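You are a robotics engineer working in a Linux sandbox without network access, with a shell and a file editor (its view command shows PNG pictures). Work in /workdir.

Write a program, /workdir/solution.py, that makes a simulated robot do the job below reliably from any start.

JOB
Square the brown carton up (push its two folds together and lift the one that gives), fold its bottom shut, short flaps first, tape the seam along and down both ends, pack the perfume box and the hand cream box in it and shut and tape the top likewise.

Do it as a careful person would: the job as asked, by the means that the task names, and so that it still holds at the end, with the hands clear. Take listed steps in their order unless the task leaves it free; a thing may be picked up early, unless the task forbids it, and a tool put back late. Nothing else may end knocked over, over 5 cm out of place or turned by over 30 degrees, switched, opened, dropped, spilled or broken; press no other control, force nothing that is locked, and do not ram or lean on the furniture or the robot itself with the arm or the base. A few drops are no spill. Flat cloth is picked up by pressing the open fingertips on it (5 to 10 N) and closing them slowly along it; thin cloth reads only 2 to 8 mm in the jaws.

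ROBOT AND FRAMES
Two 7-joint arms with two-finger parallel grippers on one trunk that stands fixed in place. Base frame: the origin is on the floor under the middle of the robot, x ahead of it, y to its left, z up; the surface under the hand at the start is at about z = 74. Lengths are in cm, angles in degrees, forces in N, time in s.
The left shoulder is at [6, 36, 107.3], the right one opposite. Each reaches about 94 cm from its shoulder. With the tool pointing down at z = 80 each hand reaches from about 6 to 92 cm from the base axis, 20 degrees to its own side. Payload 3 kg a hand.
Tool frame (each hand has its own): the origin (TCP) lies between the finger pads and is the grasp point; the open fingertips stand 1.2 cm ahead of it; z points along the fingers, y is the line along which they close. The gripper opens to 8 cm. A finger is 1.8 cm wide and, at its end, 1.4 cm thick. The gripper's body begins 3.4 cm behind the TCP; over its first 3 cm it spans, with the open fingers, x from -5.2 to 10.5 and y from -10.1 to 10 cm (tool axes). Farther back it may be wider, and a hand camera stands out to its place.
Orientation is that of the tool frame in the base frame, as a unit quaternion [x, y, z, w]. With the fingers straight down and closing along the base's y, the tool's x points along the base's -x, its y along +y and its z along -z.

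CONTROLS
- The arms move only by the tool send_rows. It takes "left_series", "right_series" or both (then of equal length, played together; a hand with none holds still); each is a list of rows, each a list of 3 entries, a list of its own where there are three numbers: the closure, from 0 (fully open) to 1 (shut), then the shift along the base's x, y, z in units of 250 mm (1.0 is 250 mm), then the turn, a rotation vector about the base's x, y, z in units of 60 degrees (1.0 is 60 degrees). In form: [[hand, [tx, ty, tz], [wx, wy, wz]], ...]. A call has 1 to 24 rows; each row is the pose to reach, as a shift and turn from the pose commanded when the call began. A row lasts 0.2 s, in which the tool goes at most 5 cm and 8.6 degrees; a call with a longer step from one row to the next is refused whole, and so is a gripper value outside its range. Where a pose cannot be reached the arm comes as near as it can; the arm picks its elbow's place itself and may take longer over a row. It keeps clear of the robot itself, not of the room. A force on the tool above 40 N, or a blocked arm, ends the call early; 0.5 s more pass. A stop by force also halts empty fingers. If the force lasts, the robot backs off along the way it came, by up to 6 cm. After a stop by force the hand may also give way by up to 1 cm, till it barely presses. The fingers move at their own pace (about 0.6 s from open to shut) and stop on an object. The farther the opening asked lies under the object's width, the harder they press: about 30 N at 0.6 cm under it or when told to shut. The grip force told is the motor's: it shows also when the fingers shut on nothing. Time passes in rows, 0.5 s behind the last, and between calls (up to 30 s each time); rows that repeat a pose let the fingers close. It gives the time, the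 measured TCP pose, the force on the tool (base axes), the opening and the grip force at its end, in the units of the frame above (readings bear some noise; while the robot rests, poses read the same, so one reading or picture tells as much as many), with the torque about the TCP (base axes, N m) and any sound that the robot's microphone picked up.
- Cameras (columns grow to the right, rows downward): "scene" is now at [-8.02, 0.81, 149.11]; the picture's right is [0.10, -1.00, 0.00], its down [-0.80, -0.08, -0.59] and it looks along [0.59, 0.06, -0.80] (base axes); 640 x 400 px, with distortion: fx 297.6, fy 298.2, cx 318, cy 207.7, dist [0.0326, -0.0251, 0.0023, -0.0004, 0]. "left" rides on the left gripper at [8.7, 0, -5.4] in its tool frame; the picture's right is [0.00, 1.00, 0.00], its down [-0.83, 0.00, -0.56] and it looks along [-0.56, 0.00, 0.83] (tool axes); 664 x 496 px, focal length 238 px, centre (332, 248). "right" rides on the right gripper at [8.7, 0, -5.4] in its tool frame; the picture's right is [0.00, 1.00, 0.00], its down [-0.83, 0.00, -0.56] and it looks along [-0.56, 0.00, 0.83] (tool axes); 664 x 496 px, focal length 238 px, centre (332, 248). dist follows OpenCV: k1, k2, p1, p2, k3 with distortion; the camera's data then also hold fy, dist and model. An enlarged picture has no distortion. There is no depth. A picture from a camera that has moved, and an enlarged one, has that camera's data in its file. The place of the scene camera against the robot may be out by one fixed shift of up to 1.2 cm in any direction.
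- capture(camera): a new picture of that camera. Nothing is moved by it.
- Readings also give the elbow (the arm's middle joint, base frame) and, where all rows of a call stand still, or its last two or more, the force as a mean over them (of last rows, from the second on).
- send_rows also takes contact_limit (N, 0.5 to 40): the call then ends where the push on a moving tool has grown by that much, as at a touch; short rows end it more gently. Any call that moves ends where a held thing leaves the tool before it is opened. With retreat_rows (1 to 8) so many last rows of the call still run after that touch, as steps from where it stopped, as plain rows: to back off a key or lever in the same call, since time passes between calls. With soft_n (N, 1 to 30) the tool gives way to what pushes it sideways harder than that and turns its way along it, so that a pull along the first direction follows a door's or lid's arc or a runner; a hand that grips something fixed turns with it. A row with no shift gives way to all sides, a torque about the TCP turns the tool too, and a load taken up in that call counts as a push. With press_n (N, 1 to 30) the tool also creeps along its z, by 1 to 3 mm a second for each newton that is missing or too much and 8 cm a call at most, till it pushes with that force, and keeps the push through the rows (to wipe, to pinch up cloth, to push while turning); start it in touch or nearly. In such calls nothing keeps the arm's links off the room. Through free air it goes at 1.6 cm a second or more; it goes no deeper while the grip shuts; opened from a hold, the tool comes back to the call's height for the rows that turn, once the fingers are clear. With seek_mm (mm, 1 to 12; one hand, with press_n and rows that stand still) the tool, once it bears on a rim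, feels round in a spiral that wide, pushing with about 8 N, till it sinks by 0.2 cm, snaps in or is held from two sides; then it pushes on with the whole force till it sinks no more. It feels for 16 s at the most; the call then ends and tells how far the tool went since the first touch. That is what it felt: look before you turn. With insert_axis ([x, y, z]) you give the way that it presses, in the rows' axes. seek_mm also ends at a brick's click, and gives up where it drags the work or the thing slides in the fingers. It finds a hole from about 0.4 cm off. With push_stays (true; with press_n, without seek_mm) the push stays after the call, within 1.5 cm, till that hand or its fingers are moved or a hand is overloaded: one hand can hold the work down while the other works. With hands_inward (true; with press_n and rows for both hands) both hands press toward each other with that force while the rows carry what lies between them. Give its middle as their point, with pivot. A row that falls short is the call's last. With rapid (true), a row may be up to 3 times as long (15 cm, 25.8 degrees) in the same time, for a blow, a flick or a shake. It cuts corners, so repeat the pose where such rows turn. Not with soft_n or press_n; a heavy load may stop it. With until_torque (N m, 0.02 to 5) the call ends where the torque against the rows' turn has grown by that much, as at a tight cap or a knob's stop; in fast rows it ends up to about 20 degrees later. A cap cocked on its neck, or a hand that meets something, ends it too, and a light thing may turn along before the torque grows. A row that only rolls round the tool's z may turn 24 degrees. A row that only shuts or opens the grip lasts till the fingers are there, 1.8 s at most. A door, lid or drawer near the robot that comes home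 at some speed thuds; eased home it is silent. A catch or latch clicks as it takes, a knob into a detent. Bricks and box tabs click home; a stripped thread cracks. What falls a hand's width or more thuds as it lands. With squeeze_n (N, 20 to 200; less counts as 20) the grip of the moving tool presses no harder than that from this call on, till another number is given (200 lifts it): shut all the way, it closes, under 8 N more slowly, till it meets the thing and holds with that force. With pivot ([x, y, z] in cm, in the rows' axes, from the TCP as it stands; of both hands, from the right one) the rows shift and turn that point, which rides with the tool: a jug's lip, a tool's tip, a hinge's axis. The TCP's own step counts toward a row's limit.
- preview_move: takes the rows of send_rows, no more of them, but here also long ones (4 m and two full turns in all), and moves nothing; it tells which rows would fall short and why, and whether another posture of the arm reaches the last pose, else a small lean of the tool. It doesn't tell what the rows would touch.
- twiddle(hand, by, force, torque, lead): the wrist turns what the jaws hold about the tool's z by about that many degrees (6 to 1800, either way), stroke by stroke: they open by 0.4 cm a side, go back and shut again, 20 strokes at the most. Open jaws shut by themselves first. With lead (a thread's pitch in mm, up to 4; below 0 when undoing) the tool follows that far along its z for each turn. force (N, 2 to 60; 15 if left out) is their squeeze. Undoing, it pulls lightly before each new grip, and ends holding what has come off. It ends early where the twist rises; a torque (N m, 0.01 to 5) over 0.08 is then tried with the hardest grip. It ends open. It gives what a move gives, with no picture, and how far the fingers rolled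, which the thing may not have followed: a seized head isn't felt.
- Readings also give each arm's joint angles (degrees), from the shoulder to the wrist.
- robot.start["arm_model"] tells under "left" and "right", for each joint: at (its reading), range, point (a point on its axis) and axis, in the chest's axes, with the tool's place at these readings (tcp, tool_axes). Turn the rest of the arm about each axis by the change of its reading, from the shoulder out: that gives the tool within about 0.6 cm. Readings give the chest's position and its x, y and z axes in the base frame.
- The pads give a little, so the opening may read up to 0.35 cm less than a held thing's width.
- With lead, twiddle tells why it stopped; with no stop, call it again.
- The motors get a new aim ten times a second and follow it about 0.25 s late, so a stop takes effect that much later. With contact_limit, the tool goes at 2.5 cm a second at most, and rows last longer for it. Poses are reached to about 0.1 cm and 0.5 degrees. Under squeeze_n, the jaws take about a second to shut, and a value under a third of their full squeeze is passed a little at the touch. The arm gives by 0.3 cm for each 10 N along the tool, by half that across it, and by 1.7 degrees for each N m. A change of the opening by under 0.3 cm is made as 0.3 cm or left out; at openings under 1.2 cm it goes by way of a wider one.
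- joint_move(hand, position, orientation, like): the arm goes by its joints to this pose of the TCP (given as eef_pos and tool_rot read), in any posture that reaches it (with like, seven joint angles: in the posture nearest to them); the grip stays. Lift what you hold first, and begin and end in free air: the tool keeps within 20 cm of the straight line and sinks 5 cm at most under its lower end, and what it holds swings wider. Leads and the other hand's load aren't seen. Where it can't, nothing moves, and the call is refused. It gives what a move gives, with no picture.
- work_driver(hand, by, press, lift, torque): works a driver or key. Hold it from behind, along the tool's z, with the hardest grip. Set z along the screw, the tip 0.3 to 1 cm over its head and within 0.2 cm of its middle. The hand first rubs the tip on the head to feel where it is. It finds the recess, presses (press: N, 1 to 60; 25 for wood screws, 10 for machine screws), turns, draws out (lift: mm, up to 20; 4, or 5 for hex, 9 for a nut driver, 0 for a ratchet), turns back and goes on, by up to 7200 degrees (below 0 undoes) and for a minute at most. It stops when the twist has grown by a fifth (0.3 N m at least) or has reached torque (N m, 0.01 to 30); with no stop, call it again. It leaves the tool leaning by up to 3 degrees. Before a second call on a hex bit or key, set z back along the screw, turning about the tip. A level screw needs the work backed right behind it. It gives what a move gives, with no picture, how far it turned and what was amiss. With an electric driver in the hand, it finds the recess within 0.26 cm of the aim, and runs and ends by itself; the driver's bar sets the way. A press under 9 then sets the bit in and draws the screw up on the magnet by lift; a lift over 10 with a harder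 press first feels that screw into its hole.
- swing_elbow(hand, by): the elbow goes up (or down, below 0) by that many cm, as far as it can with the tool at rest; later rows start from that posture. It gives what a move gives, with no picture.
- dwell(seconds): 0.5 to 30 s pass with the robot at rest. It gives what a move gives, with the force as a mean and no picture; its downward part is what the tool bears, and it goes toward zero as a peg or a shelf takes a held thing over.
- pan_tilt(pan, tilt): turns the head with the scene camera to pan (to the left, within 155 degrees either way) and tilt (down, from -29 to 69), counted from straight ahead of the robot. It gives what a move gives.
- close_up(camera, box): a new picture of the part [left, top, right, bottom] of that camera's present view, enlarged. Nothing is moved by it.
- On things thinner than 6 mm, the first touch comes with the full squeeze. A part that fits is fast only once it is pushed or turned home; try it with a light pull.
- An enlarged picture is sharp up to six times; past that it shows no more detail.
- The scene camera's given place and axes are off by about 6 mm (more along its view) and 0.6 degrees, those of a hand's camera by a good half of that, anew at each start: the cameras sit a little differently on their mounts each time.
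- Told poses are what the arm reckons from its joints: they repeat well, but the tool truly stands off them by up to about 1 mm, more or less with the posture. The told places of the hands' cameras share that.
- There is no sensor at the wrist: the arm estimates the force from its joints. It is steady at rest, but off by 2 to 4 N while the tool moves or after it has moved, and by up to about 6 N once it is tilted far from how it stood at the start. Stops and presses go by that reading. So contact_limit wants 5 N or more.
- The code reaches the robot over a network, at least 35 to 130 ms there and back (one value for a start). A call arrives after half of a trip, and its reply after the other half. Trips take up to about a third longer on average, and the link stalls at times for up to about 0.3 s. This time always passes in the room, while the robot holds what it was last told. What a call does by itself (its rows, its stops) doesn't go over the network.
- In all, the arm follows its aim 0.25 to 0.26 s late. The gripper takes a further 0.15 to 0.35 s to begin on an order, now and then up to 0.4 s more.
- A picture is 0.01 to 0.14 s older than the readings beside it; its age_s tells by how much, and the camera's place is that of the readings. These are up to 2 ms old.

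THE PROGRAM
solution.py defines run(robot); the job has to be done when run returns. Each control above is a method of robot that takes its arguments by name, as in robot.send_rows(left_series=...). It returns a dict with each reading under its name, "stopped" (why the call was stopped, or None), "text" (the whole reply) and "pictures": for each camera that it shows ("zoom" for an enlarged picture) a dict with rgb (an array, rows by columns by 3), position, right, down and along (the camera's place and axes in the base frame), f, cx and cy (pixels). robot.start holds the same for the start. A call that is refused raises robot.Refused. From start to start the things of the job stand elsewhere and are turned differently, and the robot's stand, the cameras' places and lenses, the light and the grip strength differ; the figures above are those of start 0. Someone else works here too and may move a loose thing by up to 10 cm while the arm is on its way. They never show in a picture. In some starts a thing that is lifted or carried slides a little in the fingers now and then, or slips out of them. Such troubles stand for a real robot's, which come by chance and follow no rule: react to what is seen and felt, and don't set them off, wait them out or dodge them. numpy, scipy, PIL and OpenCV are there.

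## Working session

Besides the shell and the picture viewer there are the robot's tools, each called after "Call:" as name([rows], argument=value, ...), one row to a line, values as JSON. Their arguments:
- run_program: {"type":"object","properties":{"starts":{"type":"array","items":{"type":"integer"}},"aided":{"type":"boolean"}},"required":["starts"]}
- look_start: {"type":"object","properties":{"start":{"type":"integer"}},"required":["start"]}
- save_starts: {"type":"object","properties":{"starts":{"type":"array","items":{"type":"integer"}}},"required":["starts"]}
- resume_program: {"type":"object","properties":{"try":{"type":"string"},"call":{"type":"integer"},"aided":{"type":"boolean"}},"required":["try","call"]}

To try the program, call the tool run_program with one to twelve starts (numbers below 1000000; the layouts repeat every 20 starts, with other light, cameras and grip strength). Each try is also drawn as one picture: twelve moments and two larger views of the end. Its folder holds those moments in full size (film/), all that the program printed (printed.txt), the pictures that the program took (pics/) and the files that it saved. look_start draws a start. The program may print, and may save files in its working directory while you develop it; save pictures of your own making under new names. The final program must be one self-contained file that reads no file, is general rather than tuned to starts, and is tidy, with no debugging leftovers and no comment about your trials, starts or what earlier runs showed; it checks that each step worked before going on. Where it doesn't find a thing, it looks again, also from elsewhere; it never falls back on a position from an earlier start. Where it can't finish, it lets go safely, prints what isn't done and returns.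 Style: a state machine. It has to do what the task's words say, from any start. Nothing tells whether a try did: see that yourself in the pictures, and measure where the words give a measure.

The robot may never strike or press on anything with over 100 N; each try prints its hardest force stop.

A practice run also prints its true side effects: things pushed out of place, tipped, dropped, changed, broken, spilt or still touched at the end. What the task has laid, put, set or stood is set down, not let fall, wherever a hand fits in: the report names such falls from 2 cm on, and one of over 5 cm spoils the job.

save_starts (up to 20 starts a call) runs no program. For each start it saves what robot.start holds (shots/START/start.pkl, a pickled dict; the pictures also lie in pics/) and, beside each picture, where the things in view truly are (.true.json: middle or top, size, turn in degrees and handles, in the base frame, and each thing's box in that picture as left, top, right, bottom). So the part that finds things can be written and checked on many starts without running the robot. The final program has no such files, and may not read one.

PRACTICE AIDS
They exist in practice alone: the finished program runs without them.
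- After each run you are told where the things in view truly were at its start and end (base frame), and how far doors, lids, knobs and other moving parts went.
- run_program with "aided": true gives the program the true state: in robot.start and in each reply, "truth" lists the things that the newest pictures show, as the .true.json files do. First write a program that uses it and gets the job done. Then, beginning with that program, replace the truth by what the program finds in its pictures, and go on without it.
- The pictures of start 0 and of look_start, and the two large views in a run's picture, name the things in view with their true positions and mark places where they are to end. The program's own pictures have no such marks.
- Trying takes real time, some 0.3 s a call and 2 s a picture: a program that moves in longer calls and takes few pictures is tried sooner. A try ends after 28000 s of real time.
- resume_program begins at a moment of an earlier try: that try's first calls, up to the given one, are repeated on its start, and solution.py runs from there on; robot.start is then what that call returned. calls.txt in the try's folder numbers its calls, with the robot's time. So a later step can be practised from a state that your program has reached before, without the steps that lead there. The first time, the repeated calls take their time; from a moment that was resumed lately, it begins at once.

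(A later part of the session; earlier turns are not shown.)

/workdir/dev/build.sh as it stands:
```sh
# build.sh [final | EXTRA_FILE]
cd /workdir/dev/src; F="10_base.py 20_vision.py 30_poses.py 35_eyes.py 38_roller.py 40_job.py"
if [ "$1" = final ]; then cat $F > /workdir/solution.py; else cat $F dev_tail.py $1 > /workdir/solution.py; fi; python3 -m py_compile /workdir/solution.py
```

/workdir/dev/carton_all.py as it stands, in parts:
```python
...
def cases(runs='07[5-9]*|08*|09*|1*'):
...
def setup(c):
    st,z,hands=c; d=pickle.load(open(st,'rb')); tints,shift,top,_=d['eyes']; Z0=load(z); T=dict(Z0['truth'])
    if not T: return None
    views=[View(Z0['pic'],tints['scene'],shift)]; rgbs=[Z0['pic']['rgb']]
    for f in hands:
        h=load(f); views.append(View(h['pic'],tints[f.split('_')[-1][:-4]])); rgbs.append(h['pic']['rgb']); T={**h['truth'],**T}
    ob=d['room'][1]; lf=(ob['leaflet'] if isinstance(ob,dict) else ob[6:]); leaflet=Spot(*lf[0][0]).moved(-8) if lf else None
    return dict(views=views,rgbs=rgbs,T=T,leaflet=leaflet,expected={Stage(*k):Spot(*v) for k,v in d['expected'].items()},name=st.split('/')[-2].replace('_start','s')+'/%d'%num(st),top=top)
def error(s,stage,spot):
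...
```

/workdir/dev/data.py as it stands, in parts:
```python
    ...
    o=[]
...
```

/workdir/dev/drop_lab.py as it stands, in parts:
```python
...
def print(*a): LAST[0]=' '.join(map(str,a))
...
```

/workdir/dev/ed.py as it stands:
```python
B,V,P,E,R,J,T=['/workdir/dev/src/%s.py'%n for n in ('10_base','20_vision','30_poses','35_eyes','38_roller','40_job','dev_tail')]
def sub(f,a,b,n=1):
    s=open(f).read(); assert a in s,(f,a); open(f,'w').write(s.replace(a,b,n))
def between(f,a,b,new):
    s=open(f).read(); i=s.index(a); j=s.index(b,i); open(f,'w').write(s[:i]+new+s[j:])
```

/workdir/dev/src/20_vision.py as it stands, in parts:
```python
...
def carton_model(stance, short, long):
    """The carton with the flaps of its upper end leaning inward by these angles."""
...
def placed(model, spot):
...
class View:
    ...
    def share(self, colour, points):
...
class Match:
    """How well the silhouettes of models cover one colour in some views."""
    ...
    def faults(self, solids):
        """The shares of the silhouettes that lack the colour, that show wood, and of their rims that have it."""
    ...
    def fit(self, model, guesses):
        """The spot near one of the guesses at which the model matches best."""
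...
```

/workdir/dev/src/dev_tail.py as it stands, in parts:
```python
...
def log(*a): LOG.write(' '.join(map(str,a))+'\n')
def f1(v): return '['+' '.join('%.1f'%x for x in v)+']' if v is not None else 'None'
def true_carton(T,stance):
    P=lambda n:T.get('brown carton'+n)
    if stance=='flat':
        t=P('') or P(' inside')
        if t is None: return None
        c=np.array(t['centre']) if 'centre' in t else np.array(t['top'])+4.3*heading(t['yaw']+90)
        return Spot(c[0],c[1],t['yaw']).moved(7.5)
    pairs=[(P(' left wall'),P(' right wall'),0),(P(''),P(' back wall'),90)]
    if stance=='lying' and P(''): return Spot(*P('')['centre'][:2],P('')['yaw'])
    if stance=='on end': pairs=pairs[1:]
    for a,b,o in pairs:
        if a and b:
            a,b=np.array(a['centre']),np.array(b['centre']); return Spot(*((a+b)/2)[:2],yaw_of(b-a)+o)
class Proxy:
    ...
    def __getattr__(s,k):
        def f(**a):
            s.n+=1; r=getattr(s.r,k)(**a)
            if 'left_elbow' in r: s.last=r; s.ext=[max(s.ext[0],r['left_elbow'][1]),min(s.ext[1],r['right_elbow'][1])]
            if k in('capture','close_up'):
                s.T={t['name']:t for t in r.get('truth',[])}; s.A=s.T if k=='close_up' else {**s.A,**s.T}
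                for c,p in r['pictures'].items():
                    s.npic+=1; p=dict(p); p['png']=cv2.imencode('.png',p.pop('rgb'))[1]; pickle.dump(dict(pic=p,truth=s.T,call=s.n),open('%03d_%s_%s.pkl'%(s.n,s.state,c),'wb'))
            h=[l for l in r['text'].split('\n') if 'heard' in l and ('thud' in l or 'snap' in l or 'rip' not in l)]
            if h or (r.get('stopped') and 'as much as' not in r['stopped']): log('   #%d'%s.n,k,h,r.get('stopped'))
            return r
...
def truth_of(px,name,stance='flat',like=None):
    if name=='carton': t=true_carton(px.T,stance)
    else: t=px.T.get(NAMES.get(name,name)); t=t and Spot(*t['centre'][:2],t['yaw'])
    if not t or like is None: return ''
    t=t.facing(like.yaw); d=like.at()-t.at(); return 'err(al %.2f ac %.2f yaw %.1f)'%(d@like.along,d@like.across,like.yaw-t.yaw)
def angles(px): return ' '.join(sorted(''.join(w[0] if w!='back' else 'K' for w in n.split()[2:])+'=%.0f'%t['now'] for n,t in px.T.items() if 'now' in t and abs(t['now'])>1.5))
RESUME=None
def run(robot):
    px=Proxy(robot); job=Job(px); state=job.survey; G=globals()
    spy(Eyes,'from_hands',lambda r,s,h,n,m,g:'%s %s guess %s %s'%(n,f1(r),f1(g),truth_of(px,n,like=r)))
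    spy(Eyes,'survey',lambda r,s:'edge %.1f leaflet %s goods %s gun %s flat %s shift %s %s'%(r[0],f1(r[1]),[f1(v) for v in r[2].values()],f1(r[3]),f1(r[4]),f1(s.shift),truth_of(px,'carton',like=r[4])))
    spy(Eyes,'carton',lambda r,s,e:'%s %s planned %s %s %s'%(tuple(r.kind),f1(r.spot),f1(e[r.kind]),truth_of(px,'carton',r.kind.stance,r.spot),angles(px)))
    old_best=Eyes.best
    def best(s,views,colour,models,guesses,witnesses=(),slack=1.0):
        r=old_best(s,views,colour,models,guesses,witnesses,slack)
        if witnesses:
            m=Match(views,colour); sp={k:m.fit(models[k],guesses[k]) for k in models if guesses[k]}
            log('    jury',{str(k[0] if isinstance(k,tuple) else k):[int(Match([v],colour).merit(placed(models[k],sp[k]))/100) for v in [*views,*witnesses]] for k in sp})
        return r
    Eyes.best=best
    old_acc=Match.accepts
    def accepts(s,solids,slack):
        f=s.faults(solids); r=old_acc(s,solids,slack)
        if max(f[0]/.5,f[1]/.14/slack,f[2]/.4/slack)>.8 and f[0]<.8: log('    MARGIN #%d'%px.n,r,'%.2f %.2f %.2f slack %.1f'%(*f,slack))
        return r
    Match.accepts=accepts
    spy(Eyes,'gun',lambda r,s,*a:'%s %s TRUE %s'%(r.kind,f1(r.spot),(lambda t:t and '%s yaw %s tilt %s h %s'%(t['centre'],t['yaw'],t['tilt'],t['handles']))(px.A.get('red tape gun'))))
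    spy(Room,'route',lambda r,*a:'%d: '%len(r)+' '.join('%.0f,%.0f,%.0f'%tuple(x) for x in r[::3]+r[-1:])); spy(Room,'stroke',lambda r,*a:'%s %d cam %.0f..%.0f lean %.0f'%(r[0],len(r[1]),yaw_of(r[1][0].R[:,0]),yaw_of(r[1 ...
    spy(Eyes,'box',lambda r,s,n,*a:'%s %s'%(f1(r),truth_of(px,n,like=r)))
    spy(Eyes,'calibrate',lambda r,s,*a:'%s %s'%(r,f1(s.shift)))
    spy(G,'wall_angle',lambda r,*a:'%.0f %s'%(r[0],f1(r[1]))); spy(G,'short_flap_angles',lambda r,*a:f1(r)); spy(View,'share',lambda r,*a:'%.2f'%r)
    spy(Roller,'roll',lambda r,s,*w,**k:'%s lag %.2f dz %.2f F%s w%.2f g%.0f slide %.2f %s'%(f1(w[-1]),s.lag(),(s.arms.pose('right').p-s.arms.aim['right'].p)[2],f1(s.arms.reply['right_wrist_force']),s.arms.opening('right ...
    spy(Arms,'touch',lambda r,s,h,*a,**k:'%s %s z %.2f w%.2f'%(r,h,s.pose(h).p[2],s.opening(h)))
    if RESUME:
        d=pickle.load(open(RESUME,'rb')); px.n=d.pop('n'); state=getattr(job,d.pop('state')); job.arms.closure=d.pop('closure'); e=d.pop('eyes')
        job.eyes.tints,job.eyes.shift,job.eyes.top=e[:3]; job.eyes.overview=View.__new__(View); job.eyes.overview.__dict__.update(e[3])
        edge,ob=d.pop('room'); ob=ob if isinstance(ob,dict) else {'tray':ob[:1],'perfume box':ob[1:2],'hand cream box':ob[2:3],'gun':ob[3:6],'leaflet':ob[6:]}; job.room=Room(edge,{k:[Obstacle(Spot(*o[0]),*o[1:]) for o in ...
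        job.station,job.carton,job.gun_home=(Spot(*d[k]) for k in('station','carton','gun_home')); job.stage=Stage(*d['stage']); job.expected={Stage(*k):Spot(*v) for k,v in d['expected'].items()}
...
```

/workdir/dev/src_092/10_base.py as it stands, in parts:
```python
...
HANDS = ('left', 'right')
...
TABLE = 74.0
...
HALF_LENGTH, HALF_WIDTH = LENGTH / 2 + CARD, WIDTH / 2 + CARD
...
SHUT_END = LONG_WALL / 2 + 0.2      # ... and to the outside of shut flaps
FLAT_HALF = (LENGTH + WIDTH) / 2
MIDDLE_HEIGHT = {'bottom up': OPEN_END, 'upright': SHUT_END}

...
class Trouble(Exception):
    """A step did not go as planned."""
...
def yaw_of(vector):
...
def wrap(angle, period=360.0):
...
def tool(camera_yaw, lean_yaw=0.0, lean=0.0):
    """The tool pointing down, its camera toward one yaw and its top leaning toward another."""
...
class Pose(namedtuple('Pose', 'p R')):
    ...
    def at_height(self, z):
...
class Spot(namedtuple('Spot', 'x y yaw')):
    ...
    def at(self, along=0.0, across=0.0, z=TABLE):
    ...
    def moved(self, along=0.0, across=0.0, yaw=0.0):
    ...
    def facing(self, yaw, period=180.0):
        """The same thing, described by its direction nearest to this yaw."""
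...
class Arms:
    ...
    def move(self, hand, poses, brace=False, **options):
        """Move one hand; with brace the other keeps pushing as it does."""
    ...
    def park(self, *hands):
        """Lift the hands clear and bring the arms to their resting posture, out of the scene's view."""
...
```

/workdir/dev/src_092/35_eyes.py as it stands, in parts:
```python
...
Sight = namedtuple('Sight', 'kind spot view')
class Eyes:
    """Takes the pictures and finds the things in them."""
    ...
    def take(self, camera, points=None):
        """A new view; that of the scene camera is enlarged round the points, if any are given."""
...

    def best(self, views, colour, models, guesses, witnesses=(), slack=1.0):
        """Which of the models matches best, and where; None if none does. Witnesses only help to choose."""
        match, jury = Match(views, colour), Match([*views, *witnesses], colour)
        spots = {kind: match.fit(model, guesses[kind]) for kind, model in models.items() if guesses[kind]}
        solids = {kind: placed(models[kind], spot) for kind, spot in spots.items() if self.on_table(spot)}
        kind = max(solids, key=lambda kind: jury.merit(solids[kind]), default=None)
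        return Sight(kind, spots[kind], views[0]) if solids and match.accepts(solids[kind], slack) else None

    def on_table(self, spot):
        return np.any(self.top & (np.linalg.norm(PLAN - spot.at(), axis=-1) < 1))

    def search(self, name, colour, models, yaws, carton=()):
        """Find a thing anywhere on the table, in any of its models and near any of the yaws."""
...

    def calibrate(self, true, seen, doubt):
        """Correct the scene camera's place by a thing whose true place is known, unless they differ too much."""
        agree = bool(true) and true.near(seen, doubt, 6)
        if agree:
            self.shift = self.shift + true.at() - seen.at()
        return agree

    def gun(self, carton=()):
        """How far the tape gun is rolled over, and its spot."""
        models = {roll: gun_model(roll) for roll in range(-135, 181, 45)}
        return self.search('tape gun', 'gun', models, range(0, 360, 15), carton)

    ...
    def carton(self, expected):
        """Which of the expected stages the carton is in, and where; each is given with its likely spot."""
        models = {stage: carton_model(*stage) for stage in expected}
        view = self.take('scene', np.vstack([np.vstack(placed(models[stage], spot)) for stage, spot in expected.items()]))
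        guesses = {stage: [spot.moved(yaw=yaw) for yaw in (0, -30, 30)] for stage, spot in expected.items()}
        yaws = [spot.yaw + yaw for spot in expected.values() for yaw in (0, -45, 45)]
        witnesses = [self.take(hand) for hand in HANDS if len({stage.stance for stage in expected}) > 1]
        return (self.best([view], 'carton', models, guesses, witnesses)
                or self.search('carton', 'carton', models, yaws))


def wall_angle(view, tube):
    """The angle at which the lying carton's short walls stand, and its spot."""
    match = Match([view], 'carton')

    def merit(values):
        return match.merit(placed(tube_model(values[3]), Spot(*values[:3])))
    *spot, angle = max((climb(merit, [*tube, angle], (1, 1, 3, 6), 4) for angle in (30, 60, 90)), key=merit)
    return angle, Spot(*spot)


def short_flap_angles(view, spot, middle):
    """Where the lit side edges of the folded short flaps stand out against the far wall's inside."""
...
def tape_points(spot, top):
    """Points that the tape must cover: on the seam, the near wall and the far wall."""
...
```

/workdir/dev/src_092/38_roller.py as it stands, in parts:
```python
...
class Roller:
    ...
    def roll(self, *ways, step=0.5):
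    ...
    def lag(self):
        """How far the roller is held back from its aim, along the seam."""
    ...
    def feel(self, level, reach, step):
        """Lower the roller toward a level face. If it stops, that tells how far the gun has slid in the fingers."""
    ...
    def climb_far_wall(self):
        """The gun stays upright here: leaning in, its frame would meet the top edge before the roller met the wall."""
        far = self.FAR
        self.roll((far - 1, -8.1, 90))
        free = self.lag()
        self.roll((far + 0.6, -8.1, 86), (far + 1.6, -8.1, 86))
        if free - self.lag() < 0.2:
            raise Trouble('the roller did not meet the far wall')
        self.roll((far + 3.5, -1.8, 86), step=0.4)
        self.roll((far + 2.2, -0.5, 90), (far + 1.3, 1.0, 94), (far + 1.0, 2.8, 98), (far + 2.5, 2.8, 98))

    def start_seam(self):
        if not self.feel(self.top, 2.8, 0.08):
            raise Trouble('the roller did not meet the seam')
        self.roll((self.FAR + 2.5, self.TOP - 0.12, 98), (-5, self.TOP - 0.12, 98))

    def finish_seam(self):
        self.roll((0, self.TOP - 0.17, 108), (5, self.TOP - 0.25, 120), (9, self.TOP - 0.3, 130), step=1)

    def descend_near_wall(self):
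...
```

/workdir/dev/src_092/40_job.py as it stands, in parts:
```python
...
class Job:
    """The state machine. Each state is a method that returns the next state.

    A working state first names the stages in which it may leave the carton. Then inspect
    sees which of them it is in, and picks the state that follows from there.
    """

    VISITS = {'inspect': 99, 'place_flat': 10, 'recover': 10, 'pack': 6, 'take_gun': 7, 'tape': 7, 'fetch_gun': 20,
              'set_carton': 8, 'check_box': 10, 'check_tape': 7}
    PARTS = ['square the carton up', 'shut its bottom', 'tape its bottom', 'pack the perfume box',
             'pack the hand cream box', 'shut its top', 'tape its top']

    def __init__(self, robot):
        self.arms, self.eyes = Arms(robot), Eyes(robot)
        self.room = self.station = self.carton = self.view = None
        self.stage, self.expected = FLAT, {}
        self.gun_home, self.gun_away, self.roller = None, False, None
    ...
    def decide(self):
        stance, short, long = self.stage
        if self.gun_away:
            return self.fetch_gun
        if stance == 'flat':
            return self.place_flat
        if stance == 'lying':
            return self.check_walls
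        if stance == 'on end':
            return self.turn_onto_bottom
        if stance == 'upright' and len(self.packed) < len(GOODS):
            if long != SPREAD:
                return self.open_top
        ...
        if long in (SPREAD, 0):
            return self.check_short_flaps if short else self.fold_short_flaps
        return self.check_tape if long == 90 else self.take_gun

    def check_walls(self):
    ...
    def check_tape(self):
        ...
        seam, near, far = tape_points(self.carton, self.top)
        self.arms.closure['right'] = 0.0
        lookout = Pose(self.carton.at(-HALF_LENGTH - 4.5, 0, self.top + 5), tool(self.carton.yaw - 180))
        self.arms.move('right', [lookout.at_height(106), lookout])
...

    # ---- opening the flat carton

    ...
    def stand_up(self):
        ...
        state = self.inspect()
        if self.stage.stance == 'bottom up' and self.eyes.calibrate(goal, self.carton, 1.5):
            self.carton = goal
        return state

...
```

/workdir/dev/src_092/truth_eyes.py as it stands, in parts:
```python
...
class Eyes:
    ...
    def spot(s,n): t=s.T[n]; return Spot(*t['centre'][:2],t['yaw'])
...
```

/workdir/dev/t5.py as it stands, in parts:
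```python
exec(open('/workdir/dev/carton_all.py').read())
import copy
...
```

```bash
cd /workdir && cat > dev/t6.py <<'E'
exec(open('/workdir/dev/carton_all.py').read())
def job(c):
    s=setup(c)
    if not s: return []
    stage,plan=list(s['expected'].items())[-1]; V=s['views']; T=s['T']; out=[]
    if stage.stance not in MIDDLE_HEIGHT: return []
    end='bottom' if stage.stance=='bottom up' else 'top'
    a=[T[n]['now'] for n in ('brown carton %s %s flap'%(w,end) for w in('front','back')) if n in T]
    if not a or abs(np.mean(a)-stage.long)>15: return [('skip',s['name'],stage,a)]
    alts={0:[dict(short=92),dict(long=-50)],-50:[dict(long=0),dict(short=92)],50:[dict(long=0),dict(long=90),dict(long=-50)]}[stage.long]
    for tag,vs in (('scene',V[:1]),('all',V)):
        m=Match(vs,'carton')
        def merit(st):
            sp=m.fit(carton_model(*st),[plan]); return m.merit(placed(carton_model(*st),sp)),sp
        base,sp=merit(stage)
        for alt in alts: out.append(('margin','%s %s %s'%(tuple(stage),alt,tag),100*(base-merit(stage._replace(**alt))[0])/base,s['name']))
    if stage.long==50:
        P=lambda n:T.get('brown carton'+n); l,r,f,b=P(' left wall'),P(' right wall'),P(''),P(' back wall')
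        if l and r and f and b:
            axis=plan.yaw+wrap(yaw_of(np.subtract(r['centre'],l['centre']))-plan.yaw,180); nrm=plan.yaw+wrap(yaw_of(np.subtract(f['centre'],b['centre']))+90-plan.yaw,180)
            out.append(('yaw',stage.stance,[axis-plan.yaw,nrm-plan.yaw,sp.yaw-plan.yaw,axis-sp.yaw,nrm-sp.yaw]))
    return out
C=[c for c in cases() if c[2]]
with Pool(2) as p: R=sum(p.map(job,C),[])
for k in sorted({r[1] for r in R if r[0]=='margin'}):
    v=[r for r in R if r[0]=='margin' and r[1]==k]; w=min(v,key=lambda r:r[2]); print('%-55s n %2d mean %5.1f min %5.1f %s'%(k,len(v),np.mean([r[2] for r in v]),w[2],w[3]))
print([r[1:] for r in R if r[0]=='skip'])
for st in MIDDLE_HEIGHT:
    v=np.array([r[2] for r in R if r[0]=='yaw' and r[1]==st]); print(st,len(v),'axis-plan nrm-plan seen-plan axis-seen nrm-seen\n',v.mean(0).round(1),v.std(0).round(1),np.abs(v).max(0).round(1))
E
python3 dev/t6.py; cat runs/08[0-9]*/log.txt runs/09*/log.txt | python3 -c "
import sys,re,numpy as np
A=[];N=[];F=[]
for l in sys.stdin:
    m=re.search(r'roll \[-5.0 1.1 98.0\] lag (\S+) dz (\S+) F\[(\S+) (\S+) (\S+)\] w(\S+) g\S+ slide (\S+)',l)
    if m: A.append([float(x) for x in m.groups()])
    m=re.search(r'roll \[9.0 0.9 130.0\] lag (\S+) dz (\S+) F\[(\S+) (\S+) (\S+)\] w(\S+) g\S+ slide (\S+)',l)
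    if m: N.append([float(x) for x in m.groups()])
np.set_printoptions(suppress=True,linewidth=150)
for A in (np.array(A),np.array(N)):
    print(len(A),'lag dz F w slide'); print(np.percentile(A,[0,3,10,50,90,97,100],axis=0).round(2))
"
```

```text
('bottom up', 92, 50) {'long': -50} all                 n 24 mean  11.8 min   7.8 084s15/90
('bottom up', 92, 50) {'long': -50} scene               n 24 mean  23.3 min  10.2 093s103/80
('bottom up', 92, 50) {'long': 0} all                   n 24 mean   9.8 min   6.4 081s17/79
('bottom up', 92, 50) {'long': 0} scene                 n 24 mean  14.6 min   6.0 093s103/80
('bottom up', 92, 50) {'long': 90} all                  n 24 mean   3.0 min   2.3 093s102/80
('bottom up', 92, 50) {'long': 90} scene                n 24 mean   1.7 min  -0.0 084s12/80
('upright', 0, -50) {'long': 0} all                     n 30 mean  10.4 min   7.1 081s17/168
('upright', 0, -50) {'long': 0} scene                   n 30 mean   4.6 min   2.3 086s12/314
('upright', 0, -50) {'short': 92} all                   n 30 mean   7.0 min   5.9 092s19/248
('upright', 0, -50) {'short': 92} scene                 n 30 mean   4.8 min   3.8 086s1/204
('upright', 0, 0) {'long': -50} all                     n 20 mean   8.3 min   5.2 084s12/267
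('upright', 0, 0) {'long': -50} scene                   n 20 mean  19.4 min  11.2 084s12/255
('upright', 0, 0) {'short': 92} all                     n 20 mean   7.6 min   6.3 081s17/154
('upright', 0, 0) {'short': 92} scene                   n 20 mean  11.4 min   8.8 086s12/300
('upright', 92, 50) {'long': -50} all                   n 15 mean  32.4 min  23.1 086s15/252
('upright', 92, 50) {'long': -50} scene                 n 15 mean  41.9 min  35.0 093s103/344
('upright', 92, 50) {'long': 0} all                     n 15 mean  26.1 min  19.5 086s15/252
('upright', 92, 50) {'long': 0} scene                   n 15 mean  24.5 min  19.2 093s103/344
('upright', 92, 50) {'long': 90} all                    n 15 mean   1.7 min   0.8 092s19/313
('upright', 92, 50) {'long': 90} scene                  n 15 mean   3.0 min   1.7 093s103/344
[]
bottom up 3 axis-plan nrm-plan seen-plan axis-seen nrm-seen
 [0.  2.3 0.  0.  2.3] [0.1 0.4 0.4 0.4 0.6] [0.2 2.6 0.5 0.6 3.1]
49 lag dz F w slide
[[-0.99 -0.02 -2.5  -6.9  -5.3   2.18 -0.76]
 [-0.19  0.09 -1.56 -5.89  0.83  2.18 -0.19]
 [-0.15  0.1   0.3  -1.46  1.28  2.2  -0.13]
 [-0.09  0.12  2.5   1.3   2.5   2.21  0.08]
 [-0.01  0.14  3.72  3.32  5.24  2.21  0.43]
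 [ 0.02  0.16  4.26  3.81  7.14  2.21  0.55]
 [ 0.04  0.47  5.    4.6   7.8   2.61  0.69]]
48 lag dz F w slide
[[-0.34 -0.03 -4.   -7.9  -2.3   2.18 -0.76]
 [-0.32  0.   -2.71 -6.17 -2.06  2.18 -0.19]
 [-0.28  0.03 -1.13 -1.62 -1.6   2.18 -0.13]
 [-0.22  0.07  1.75  0.65  0.65  2.2   0.07]
 [-0.15  0.1   3.2   2.66  3.69  2.21  0.43]
 [-0.09  0.12  3.69  3.72  5.54  2.21  0.52]
 [ 0.05  0.12  4.    4.    6.3   2.21  0.69]]/workdir/dev/t6.py:29: RuntimeWarning: Mean of empty slice.
  v=np.array([r[2] for r in R if r[0]=='yaw' and r[1]==st]); print(st,len(v),'axis-plan nrm-plan seen-plan axis-seen nrm-seen\n',v.mean(0).round(1),v.std(0).round(1),np.abs(v).max(0).round(1))
numpy/_core/_methods.py:144: RuntimeWarning: invalid value encountered in scalar divide
  ret = ret.dtype.type(ret / rcount)
numpy/_core/_methods.py:222: RuntimeWarning: Degrees of freedom <= 0 for slice
  ret = _var(a, axis=axis, dtype=dtype, out=out, ddof=ddof,
numpy/_core/_methods.py:180: RuntimeWarning: invalid value encountered in divide
  arrmean = um.true_divide(arrmean, div, out=arrmean,
numpy/_core/_methods.py:214: RuntimeWarning: invalid value encountered in scalar divide
  ret = ret.dtype.type(ret / rcount)
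Traceback (most recent call last):
  File "/workdir/dev/t6.py", line 29, in <module>
    v=np.array([r[2] for r in R if r[0]=='yaw' and r[1]==st]); print(st,len(v),'axis-plan nrm-plan seen-plan axis-seen nrm-seen\n',v.mean(0).round(1),v.std(0).round(1),np.abs(v).max(0).round(1))
                                                                                                                                                                        ~~~~~~~~~~~~~^^^
ValueError: zero-size array to reduction operation maximum which has no identity
```

```bash
cd /workdir && cat > dev/t7.py <<'E'
exec(open('/workdir/dev/carton_all.py').read())
def job(c):
    s=setup(c)
    if not s: return []
    stage,plan=list(s['expected'].items())[-1]; V=s['views']; T=s['T']
    if stage.long!=50: return []
    sp=Match(V,'carton').fit(carton_model(*stage),[plan])
    P=lambda n:T.get('brown carton'+n); w=P(' left wall') or P(' right wall'); k=P(' back wall')
    t=true_carton(T,stage.stance)
    if not (w and t): return []
    l,r=P(' left wall'),P(' right wall'); y=t.facing(plan.yaw).yaw; sh=90-w['now']
    f=P('')
    return [(stage.stance,s['name'],round(y-plan.yaw,1),'axis' if l and r else 'nrm',round(sh,1),round(sp.yaw-plan.yaw,1),f and round(wrap(f['yaw']-plan.yaw,180)))]
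C=[c for c in cases() if c[2]]
with Pool(2) as p: R=sum(p.map(job,C),[])
for r in sorted(R): print(*r)
E
python3 dev/t7.py
```

```text
bottom up 080s4/202 -2.4 nrm 2.6 0.0 0
bottom up 081s13/80 2.6 nrm -2.2 1.0 0
bottom up 081s16/79 2.2 nrm -2.3 2.5 0
bottom up 081s17/79 0.1 axis -2.3 0.5 0
bottom up 081s18/79 -0.4 nrm 0.4 1.8 0
bottom up 081s19/79 2.6 nrm -2.3 0.2 0
bottom up 084s12/80 2.1 nrm -1.9 1.0 0
bottom up 084s15/90 -0.2 axis -2.1 0.0 0
bottom up 084s19/80 2.1 nrm -2.3 0.0 0
bottom up 086s1/87 -0.1 nrm 0.6 1.2 0
bottom up 086s12/80 2.6 nrm -2.3 1.2 0
bottom up 086s15/90 0.1 axis -2.3 -0.5 0
bottom up 086s19/80 2.6 nrm -2.4 0.2 0
bottom up 092s1/87 -0.2 nrm 1.1 1.5 1
bottom up 092s14/80 2.1 nrm -2.2 0.0 0
bottom up 092s19/152 -2.4 nrm 2.6 0.5 0
bottom up 092s19/80 2.6 nrm -2.2 1.0 0
bottom up 092s6/80 2.9 nrm -2.4 0.0 0
bottom up 093s100/80 0.6 nrm -0.5 1.0 0
bottom up 093s102/80 -0.4 nrm 0.4 0.8 0
bottom up 093s103/80 2.6 nrm -2.3 0.8 0
bottom up 093s104/99 -0.4 nrm 0.4 1.5 0
bottom up 093s107/80 2.6 nrm -2.3 1.0 0
bottom up 093s118/92 -0.4 nrm 0.7 0.0 0
upright 081s13/230 -2.1 nrm -2.3 0.8 0
upright 081s16/288 -0.9 nrm -1.2 2.0 0
upright 081s17/230 -0.9 nrm -1.8 1.2 1
upright 081s18/228 0.9 nrm 0.6 1.8 0
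upright 086s1/269 1.6 nrm 1.0 0.8 0
upright 086s12/379 0.4 nrm -2.1 3.2 2
upright 086s15/252 -1.9 nrm -2.1 -0.2 0
upright 092s1/253 -0.3 nrm 1.4 -2.0 -2
upright 092s14/252 -0.8 nrm -2.0 1.0 1
upright 092s19/313 3.4 nrm 2.5 0.8 1
upright 092s6/238 -1.3 nrm -2.3 2.5 1
upright 093s100/241 -0.4 nrm -0.3 1.0 0
upright 093s102/241 0.9 nrm 0.7 2.0 0
upright 093s103/344 -1.8 nrm -2.2 0.8 0
upright 093s107/240 -2.1 nrm -2.2 -0.8 0
```

```bash
cd /workdir && cat > dev/t8.py <<'E'
exec(open('/workdir/dev/carton_all.py').read())
def job(c):
    s=setup(c)
    if not s: return []
    stage,plan=list(s['expected'].items())[-1]; V=s['views']; T=s['T']
    if stage.short!=92 or stage.long==50: return []
    t=true_carton(T,stage.stance)
    if not t: return []
    t=t._replace(yaw=plan.yaw); mid=MIDDLE_HEIGHT[stage.stance]; D=[(0,0),(.4,0),(-.4,0),(0,.4),(0,-.4)]
    if stage.long==90:
        out=[]
        for d in D:
            seam,near,far=tape_points(t.moved(*d),TABLE+mid+SHUT_END); out.append(min(V[0].share('tape',seam),V[0].share('tape',near)))
        return [('tape',stage.stance,s['name'],np.round(out,2))]
    return [('flap',stage.stance,s['name'],np.round([min(short_flap_angles(V[0],t.moved(*d),mid)) for d in D]))]
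with Pool(2) as p: R=sum(p.map(job,cases()),[])
for k in ('tape','flap'):
  for st in MIDDLE_HEIGHT:
    v=[r for r in R if r[:2]==(k,st)]; v.sort(key=lambda r:r[3].min()); print(k,st,len(v),np.median([r[3] for r in v],0))
    for r in v[:9]: print('   ',*r[2:])
E
python3 dev/t8.py
```

```text
tape bottom up 50 [0. 0. 0. 0. 0.]
    076s4/107 [0. 0. 0. 0. 0.]
    076s4/151 [0. 0. 0. 0. 0.]
    076s4/183 [0. 0. 0. 0. 0.]
    077s4/107 [0. 0. 0. 0. 0.]
    077s4/140 [0. 0. 0. 0. 0.]
    080s4/220 [0. 0. 0. 0. 0.]
    080s4/252 [0. 0. 0. 0. 0.]
    080s4/320 [0. 0. 0. 0. 0.]
    081s16/135 [0. 0. 0. 0. 0.]
tape upright 16 [1. 1. 1. 1. 1.]
    081s13/279 [1.   1.   0.91 1.   1.  ]
    092s14/306 [1.   1.   0.91 1.   1.  ]
    081s17/281 [1.   1.   0.97 1.   1.  ]
    081s16/339 [1. 1. 1. 1. 1.]
    081s18/277 [1. 1. 1. 1. 1.]
    086s1/334 [1. 1. 1. 1. 1.]
    086s1/345 [1. 1. 1. 1. 1.]
    086s12/434 [1. 1. 1. 1. 1.]
    086s15/310 [1. 1. 1. 1. 1.]
flap bottom up 22 [93.5 93.  93.  97.  89.5]
    093s118/80 [85. 86. 85. 90. 81.]
    092s14/68 [88. 88. 88. 92. 85.]
    081s19/68 [90. 90. 90. 94. 86.]
    086s19/68 [90. 90. 90. 93. 86.]
    084s19/68 [90. 91. 90. 94. 87.]
    081s18/68 [92. 92. 92. 96. 88.]
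    092s6/68 [92. 91. 92. 95. 88.]
    081s16/68 [93. 92. 93. 96. 89.]
    086s1/68 [92. 93. 92. 95. 89.]
flap upright 12 [ 96.5  96.5  96.  101.   91. ]
    081s16/277 [91. 91. 91. 96. 87.]
    092s14/240 [93. 93. 93. 97. 88.]
    081s18/217 [94. 94. 94. 99. 90.]
    086s15/240 [ 96.  96.  96. 100.  90.]
    093s100/229 [95. 94. 95. 99. 90.]
    093s107/228 [94. 94. 94. 98. 90.]
    092s19/301 [ 97.  98.  96. 102.  92.]
    093s103/332 [ 98.  97.  98. 102.  93.]
    093s102/229 [ 98.  98.  98. 103.  94.]
```

```bash
cd /workdir && python3 - <<'E'
exec(open('dev/ed.py').read())
between(E,"    def best(self","    def on_table",'''    def best(self, views, colour, models, guesses, slack=1.0):
        """Which of the models matches best, and where; None if none does."""
        match = Match(views, colour)
        spots = {kind: match.fit(model, guesses[kind]) for kind, model in models.items() if guesses[kind]}
        solids = {kind: placed(models[kind], spot) for kind, spot in spots.items() if self.on_table(spot)}
        kind = max(solids, key=lambda kind: match.merit(solids[kind]), default=None)
        return Sight(kind, spots[kind], views[0]) if solids and match.accepts(solids[kind], slack) else None

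''')
between(E,"        view = self.take('scene', np.vstack([np.vstack(placed(models","def wall_angle",'''        points = np.vstack([np.vstack(placed(models[stage], spot)) for stage, spot in expected.items()])
        views = [self.take('scene', points)] + [self.take(hand) for hand in HANDS]
        guesses = {stage: [spot.moved(yaw=yaw) for yaw in (0, -30, 30)] for stage, spot in expected.items()}
        yaws = [spot.yaw + yaw for spot in expected.values() for yaw in (0, -45, 45)]
        return self.best(views, 'carton', models, guesses) or self.search('carton', 'carton', models, yaws)


''')
between(E,"    def calibrate(","    def gun(",'''    def calibrate(self, true, seen, doubt):
        """Correct the scene camera's place by a thing whose true place is known, unless they differ too much."""
        if true and seen and true.near(seen, doubt, 6):
            self.shift = self.shift + true.at() - seen.at()

''')
sub(J,'''        if self.stage.stance == 'bottom up' and self.eyes.calibrate(goal, self.carton, 1.5):
            self.carton = goal
''','''        if self.stage.stance == 'bottom up' and self.carton.near(goal, 1, 4):
            self.eyes.calibrate(goal, self.eyes.near([self.view], 'carton', carton_model(*self.stage), goal), 1.5)
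''')
sub(J,"        return self.check_tape if long == 90 else self.take_gun\n","        return self.check_tape\n")
between(J,"        self.arms.closure['right'] = 0.0\n        lookout","    # ---- opening the flat",'''        if self.view.share('tape', seam) < 0.8:
            return self.take_gun
        end = 'bottom' if self.stage.stance == 'bottom up' else 'top'
        self.done.add('shut its ' + end)
        self.arms.closure['right'] = 0.0
        lookout = Pose(self.carton.at(-HALF_LENGTH - 4.5, 0, self.top + 5), tool(self.carton.yaw - 180))
        self.arms.move('right', [lookout.at_height(106), lookout])
        behind = self.eyes.take('right')
        self.arms.park('right')
        if min(self.view.share('tape', near), behind.share('tape', far)) > 0.8:
            self.done.add('tape its ' + end)
        elif self.visits['return_gun', self.stage.stance] < 3:
            print('the tape on the %s does not reach down both ends' % end)
            return self.take_gun
        return self.turn_onto_end if end == 'bottom' else self.report

''')
sub(J,"'check_tape': 7}","'check_tape': 12}")
sub(R,"(far + 1.0, 2.8, 98), (far + 2.5, 2.8, 98))","(far + 1.0, 2.8, 98), (far + 3.2, 2.8, 98))")
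between(R,"    def start_seam","    def finish_seam",'''    def start_seam(self):
        if not self.feel(self.top, 2.4, 0.08) or self.slide < -0.45:
            raise Trouble('the roller did not meet the seam')
        self.roll((self.FAR + 3.2, self.TOP - 0.12, 98), (-5, self.TOP - 0.12, 98))
        if self.lag() < -0.6:
            raise Trouble('the roller is caught on the seam')

''')
between(T,"    old_best=Eyes.best","    old_acc",'''    old_best=Eyes.best
    def best(s,views,colour,models,guesses,slack=1.0):
        r=old_best(s,views,colour,models,guesses,slack)
        if colour=='carton' and len(models)>1 and r:
            m=Match(views,colour); v={k:m.merit(placed(models[k],m.fit(models[k],guesses[k]))) for k in models if guesses[k]}
            log('    jury',{'%s/%d/%d'%k:round(100*x/max(v.values()),1) for k,x in v.items()})
        return r
    Eyes.best=best
''')
sub(T,"s.T={t['name']:t for t in r.get('truth',[])}; s.A=s.T if k=='close_up' else {**s.A,**s.T}","s.T={t['name']:t for t in r.get('truth',[])}; s.A=s.T if k=='close_up' else {**s.A,**s.T}")
sub(T,"t=true_carton(px.T,stance)","t=true_carton(px.A,stance) if stance!='flat' else true_carton(px.T,stance)")
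sub(T,"for n,t in px.T.items() if 'now' in t","for n,t in px.A.items() if 'now' in t")
sub(T,"lambda r,s,*a:'%s %s'%(r,f1(s.shift))","lambda r,s,*a:f1(s.shift)")
E
cat > dev/t9.py <<'E'
exec(open('/workdir/dev/carton_all.py').read())
def job(c):
    s=setup(c)
    if not s: return []
    stage,plan=list(s['expected'].items())[-1]; m=Match(s['views'],'carton'); sp=m.fit(carton_model(*stage),[plan])
    return [(tuple(stage),s['name'],m.faults(placed(carton_model(*stage),sp)))]
with Pool(2) as p: R=sum(p.map(job,[c for c in cases() if c[2]]),[])
for k in sorted({r[0] for r in R}):
    v=np.array([r[2] for r in R if r[0]==k]); print(k,len(v),v.mean(0).round(2),v.max(0).round(2))
E
python3 dev/t9.py; bash dev/build.sh
```

```text
('bottom up', 92, 50) 24 [0.05 0.04 0.05] [0.09 0.05 0.11]
('lying', 90, 0) 22 [0.06 0.05 0.04] [0.12 0.1  0.09]
('on end', 0, 0) 17 [0.07 0.04 0.07] [0.09 0.06 0.13]
('upright', 0, -50) 30 [0.06 0.03 0.07] [0.1  0.04 0.16]
('upright', 0, 0) 20 [0.07 0.04 0.13] [0.14 0.07 0.39]
('upright', 92, 50) 15 [0.09 0.05 0.05] [0.14 0.06 0.08]
```

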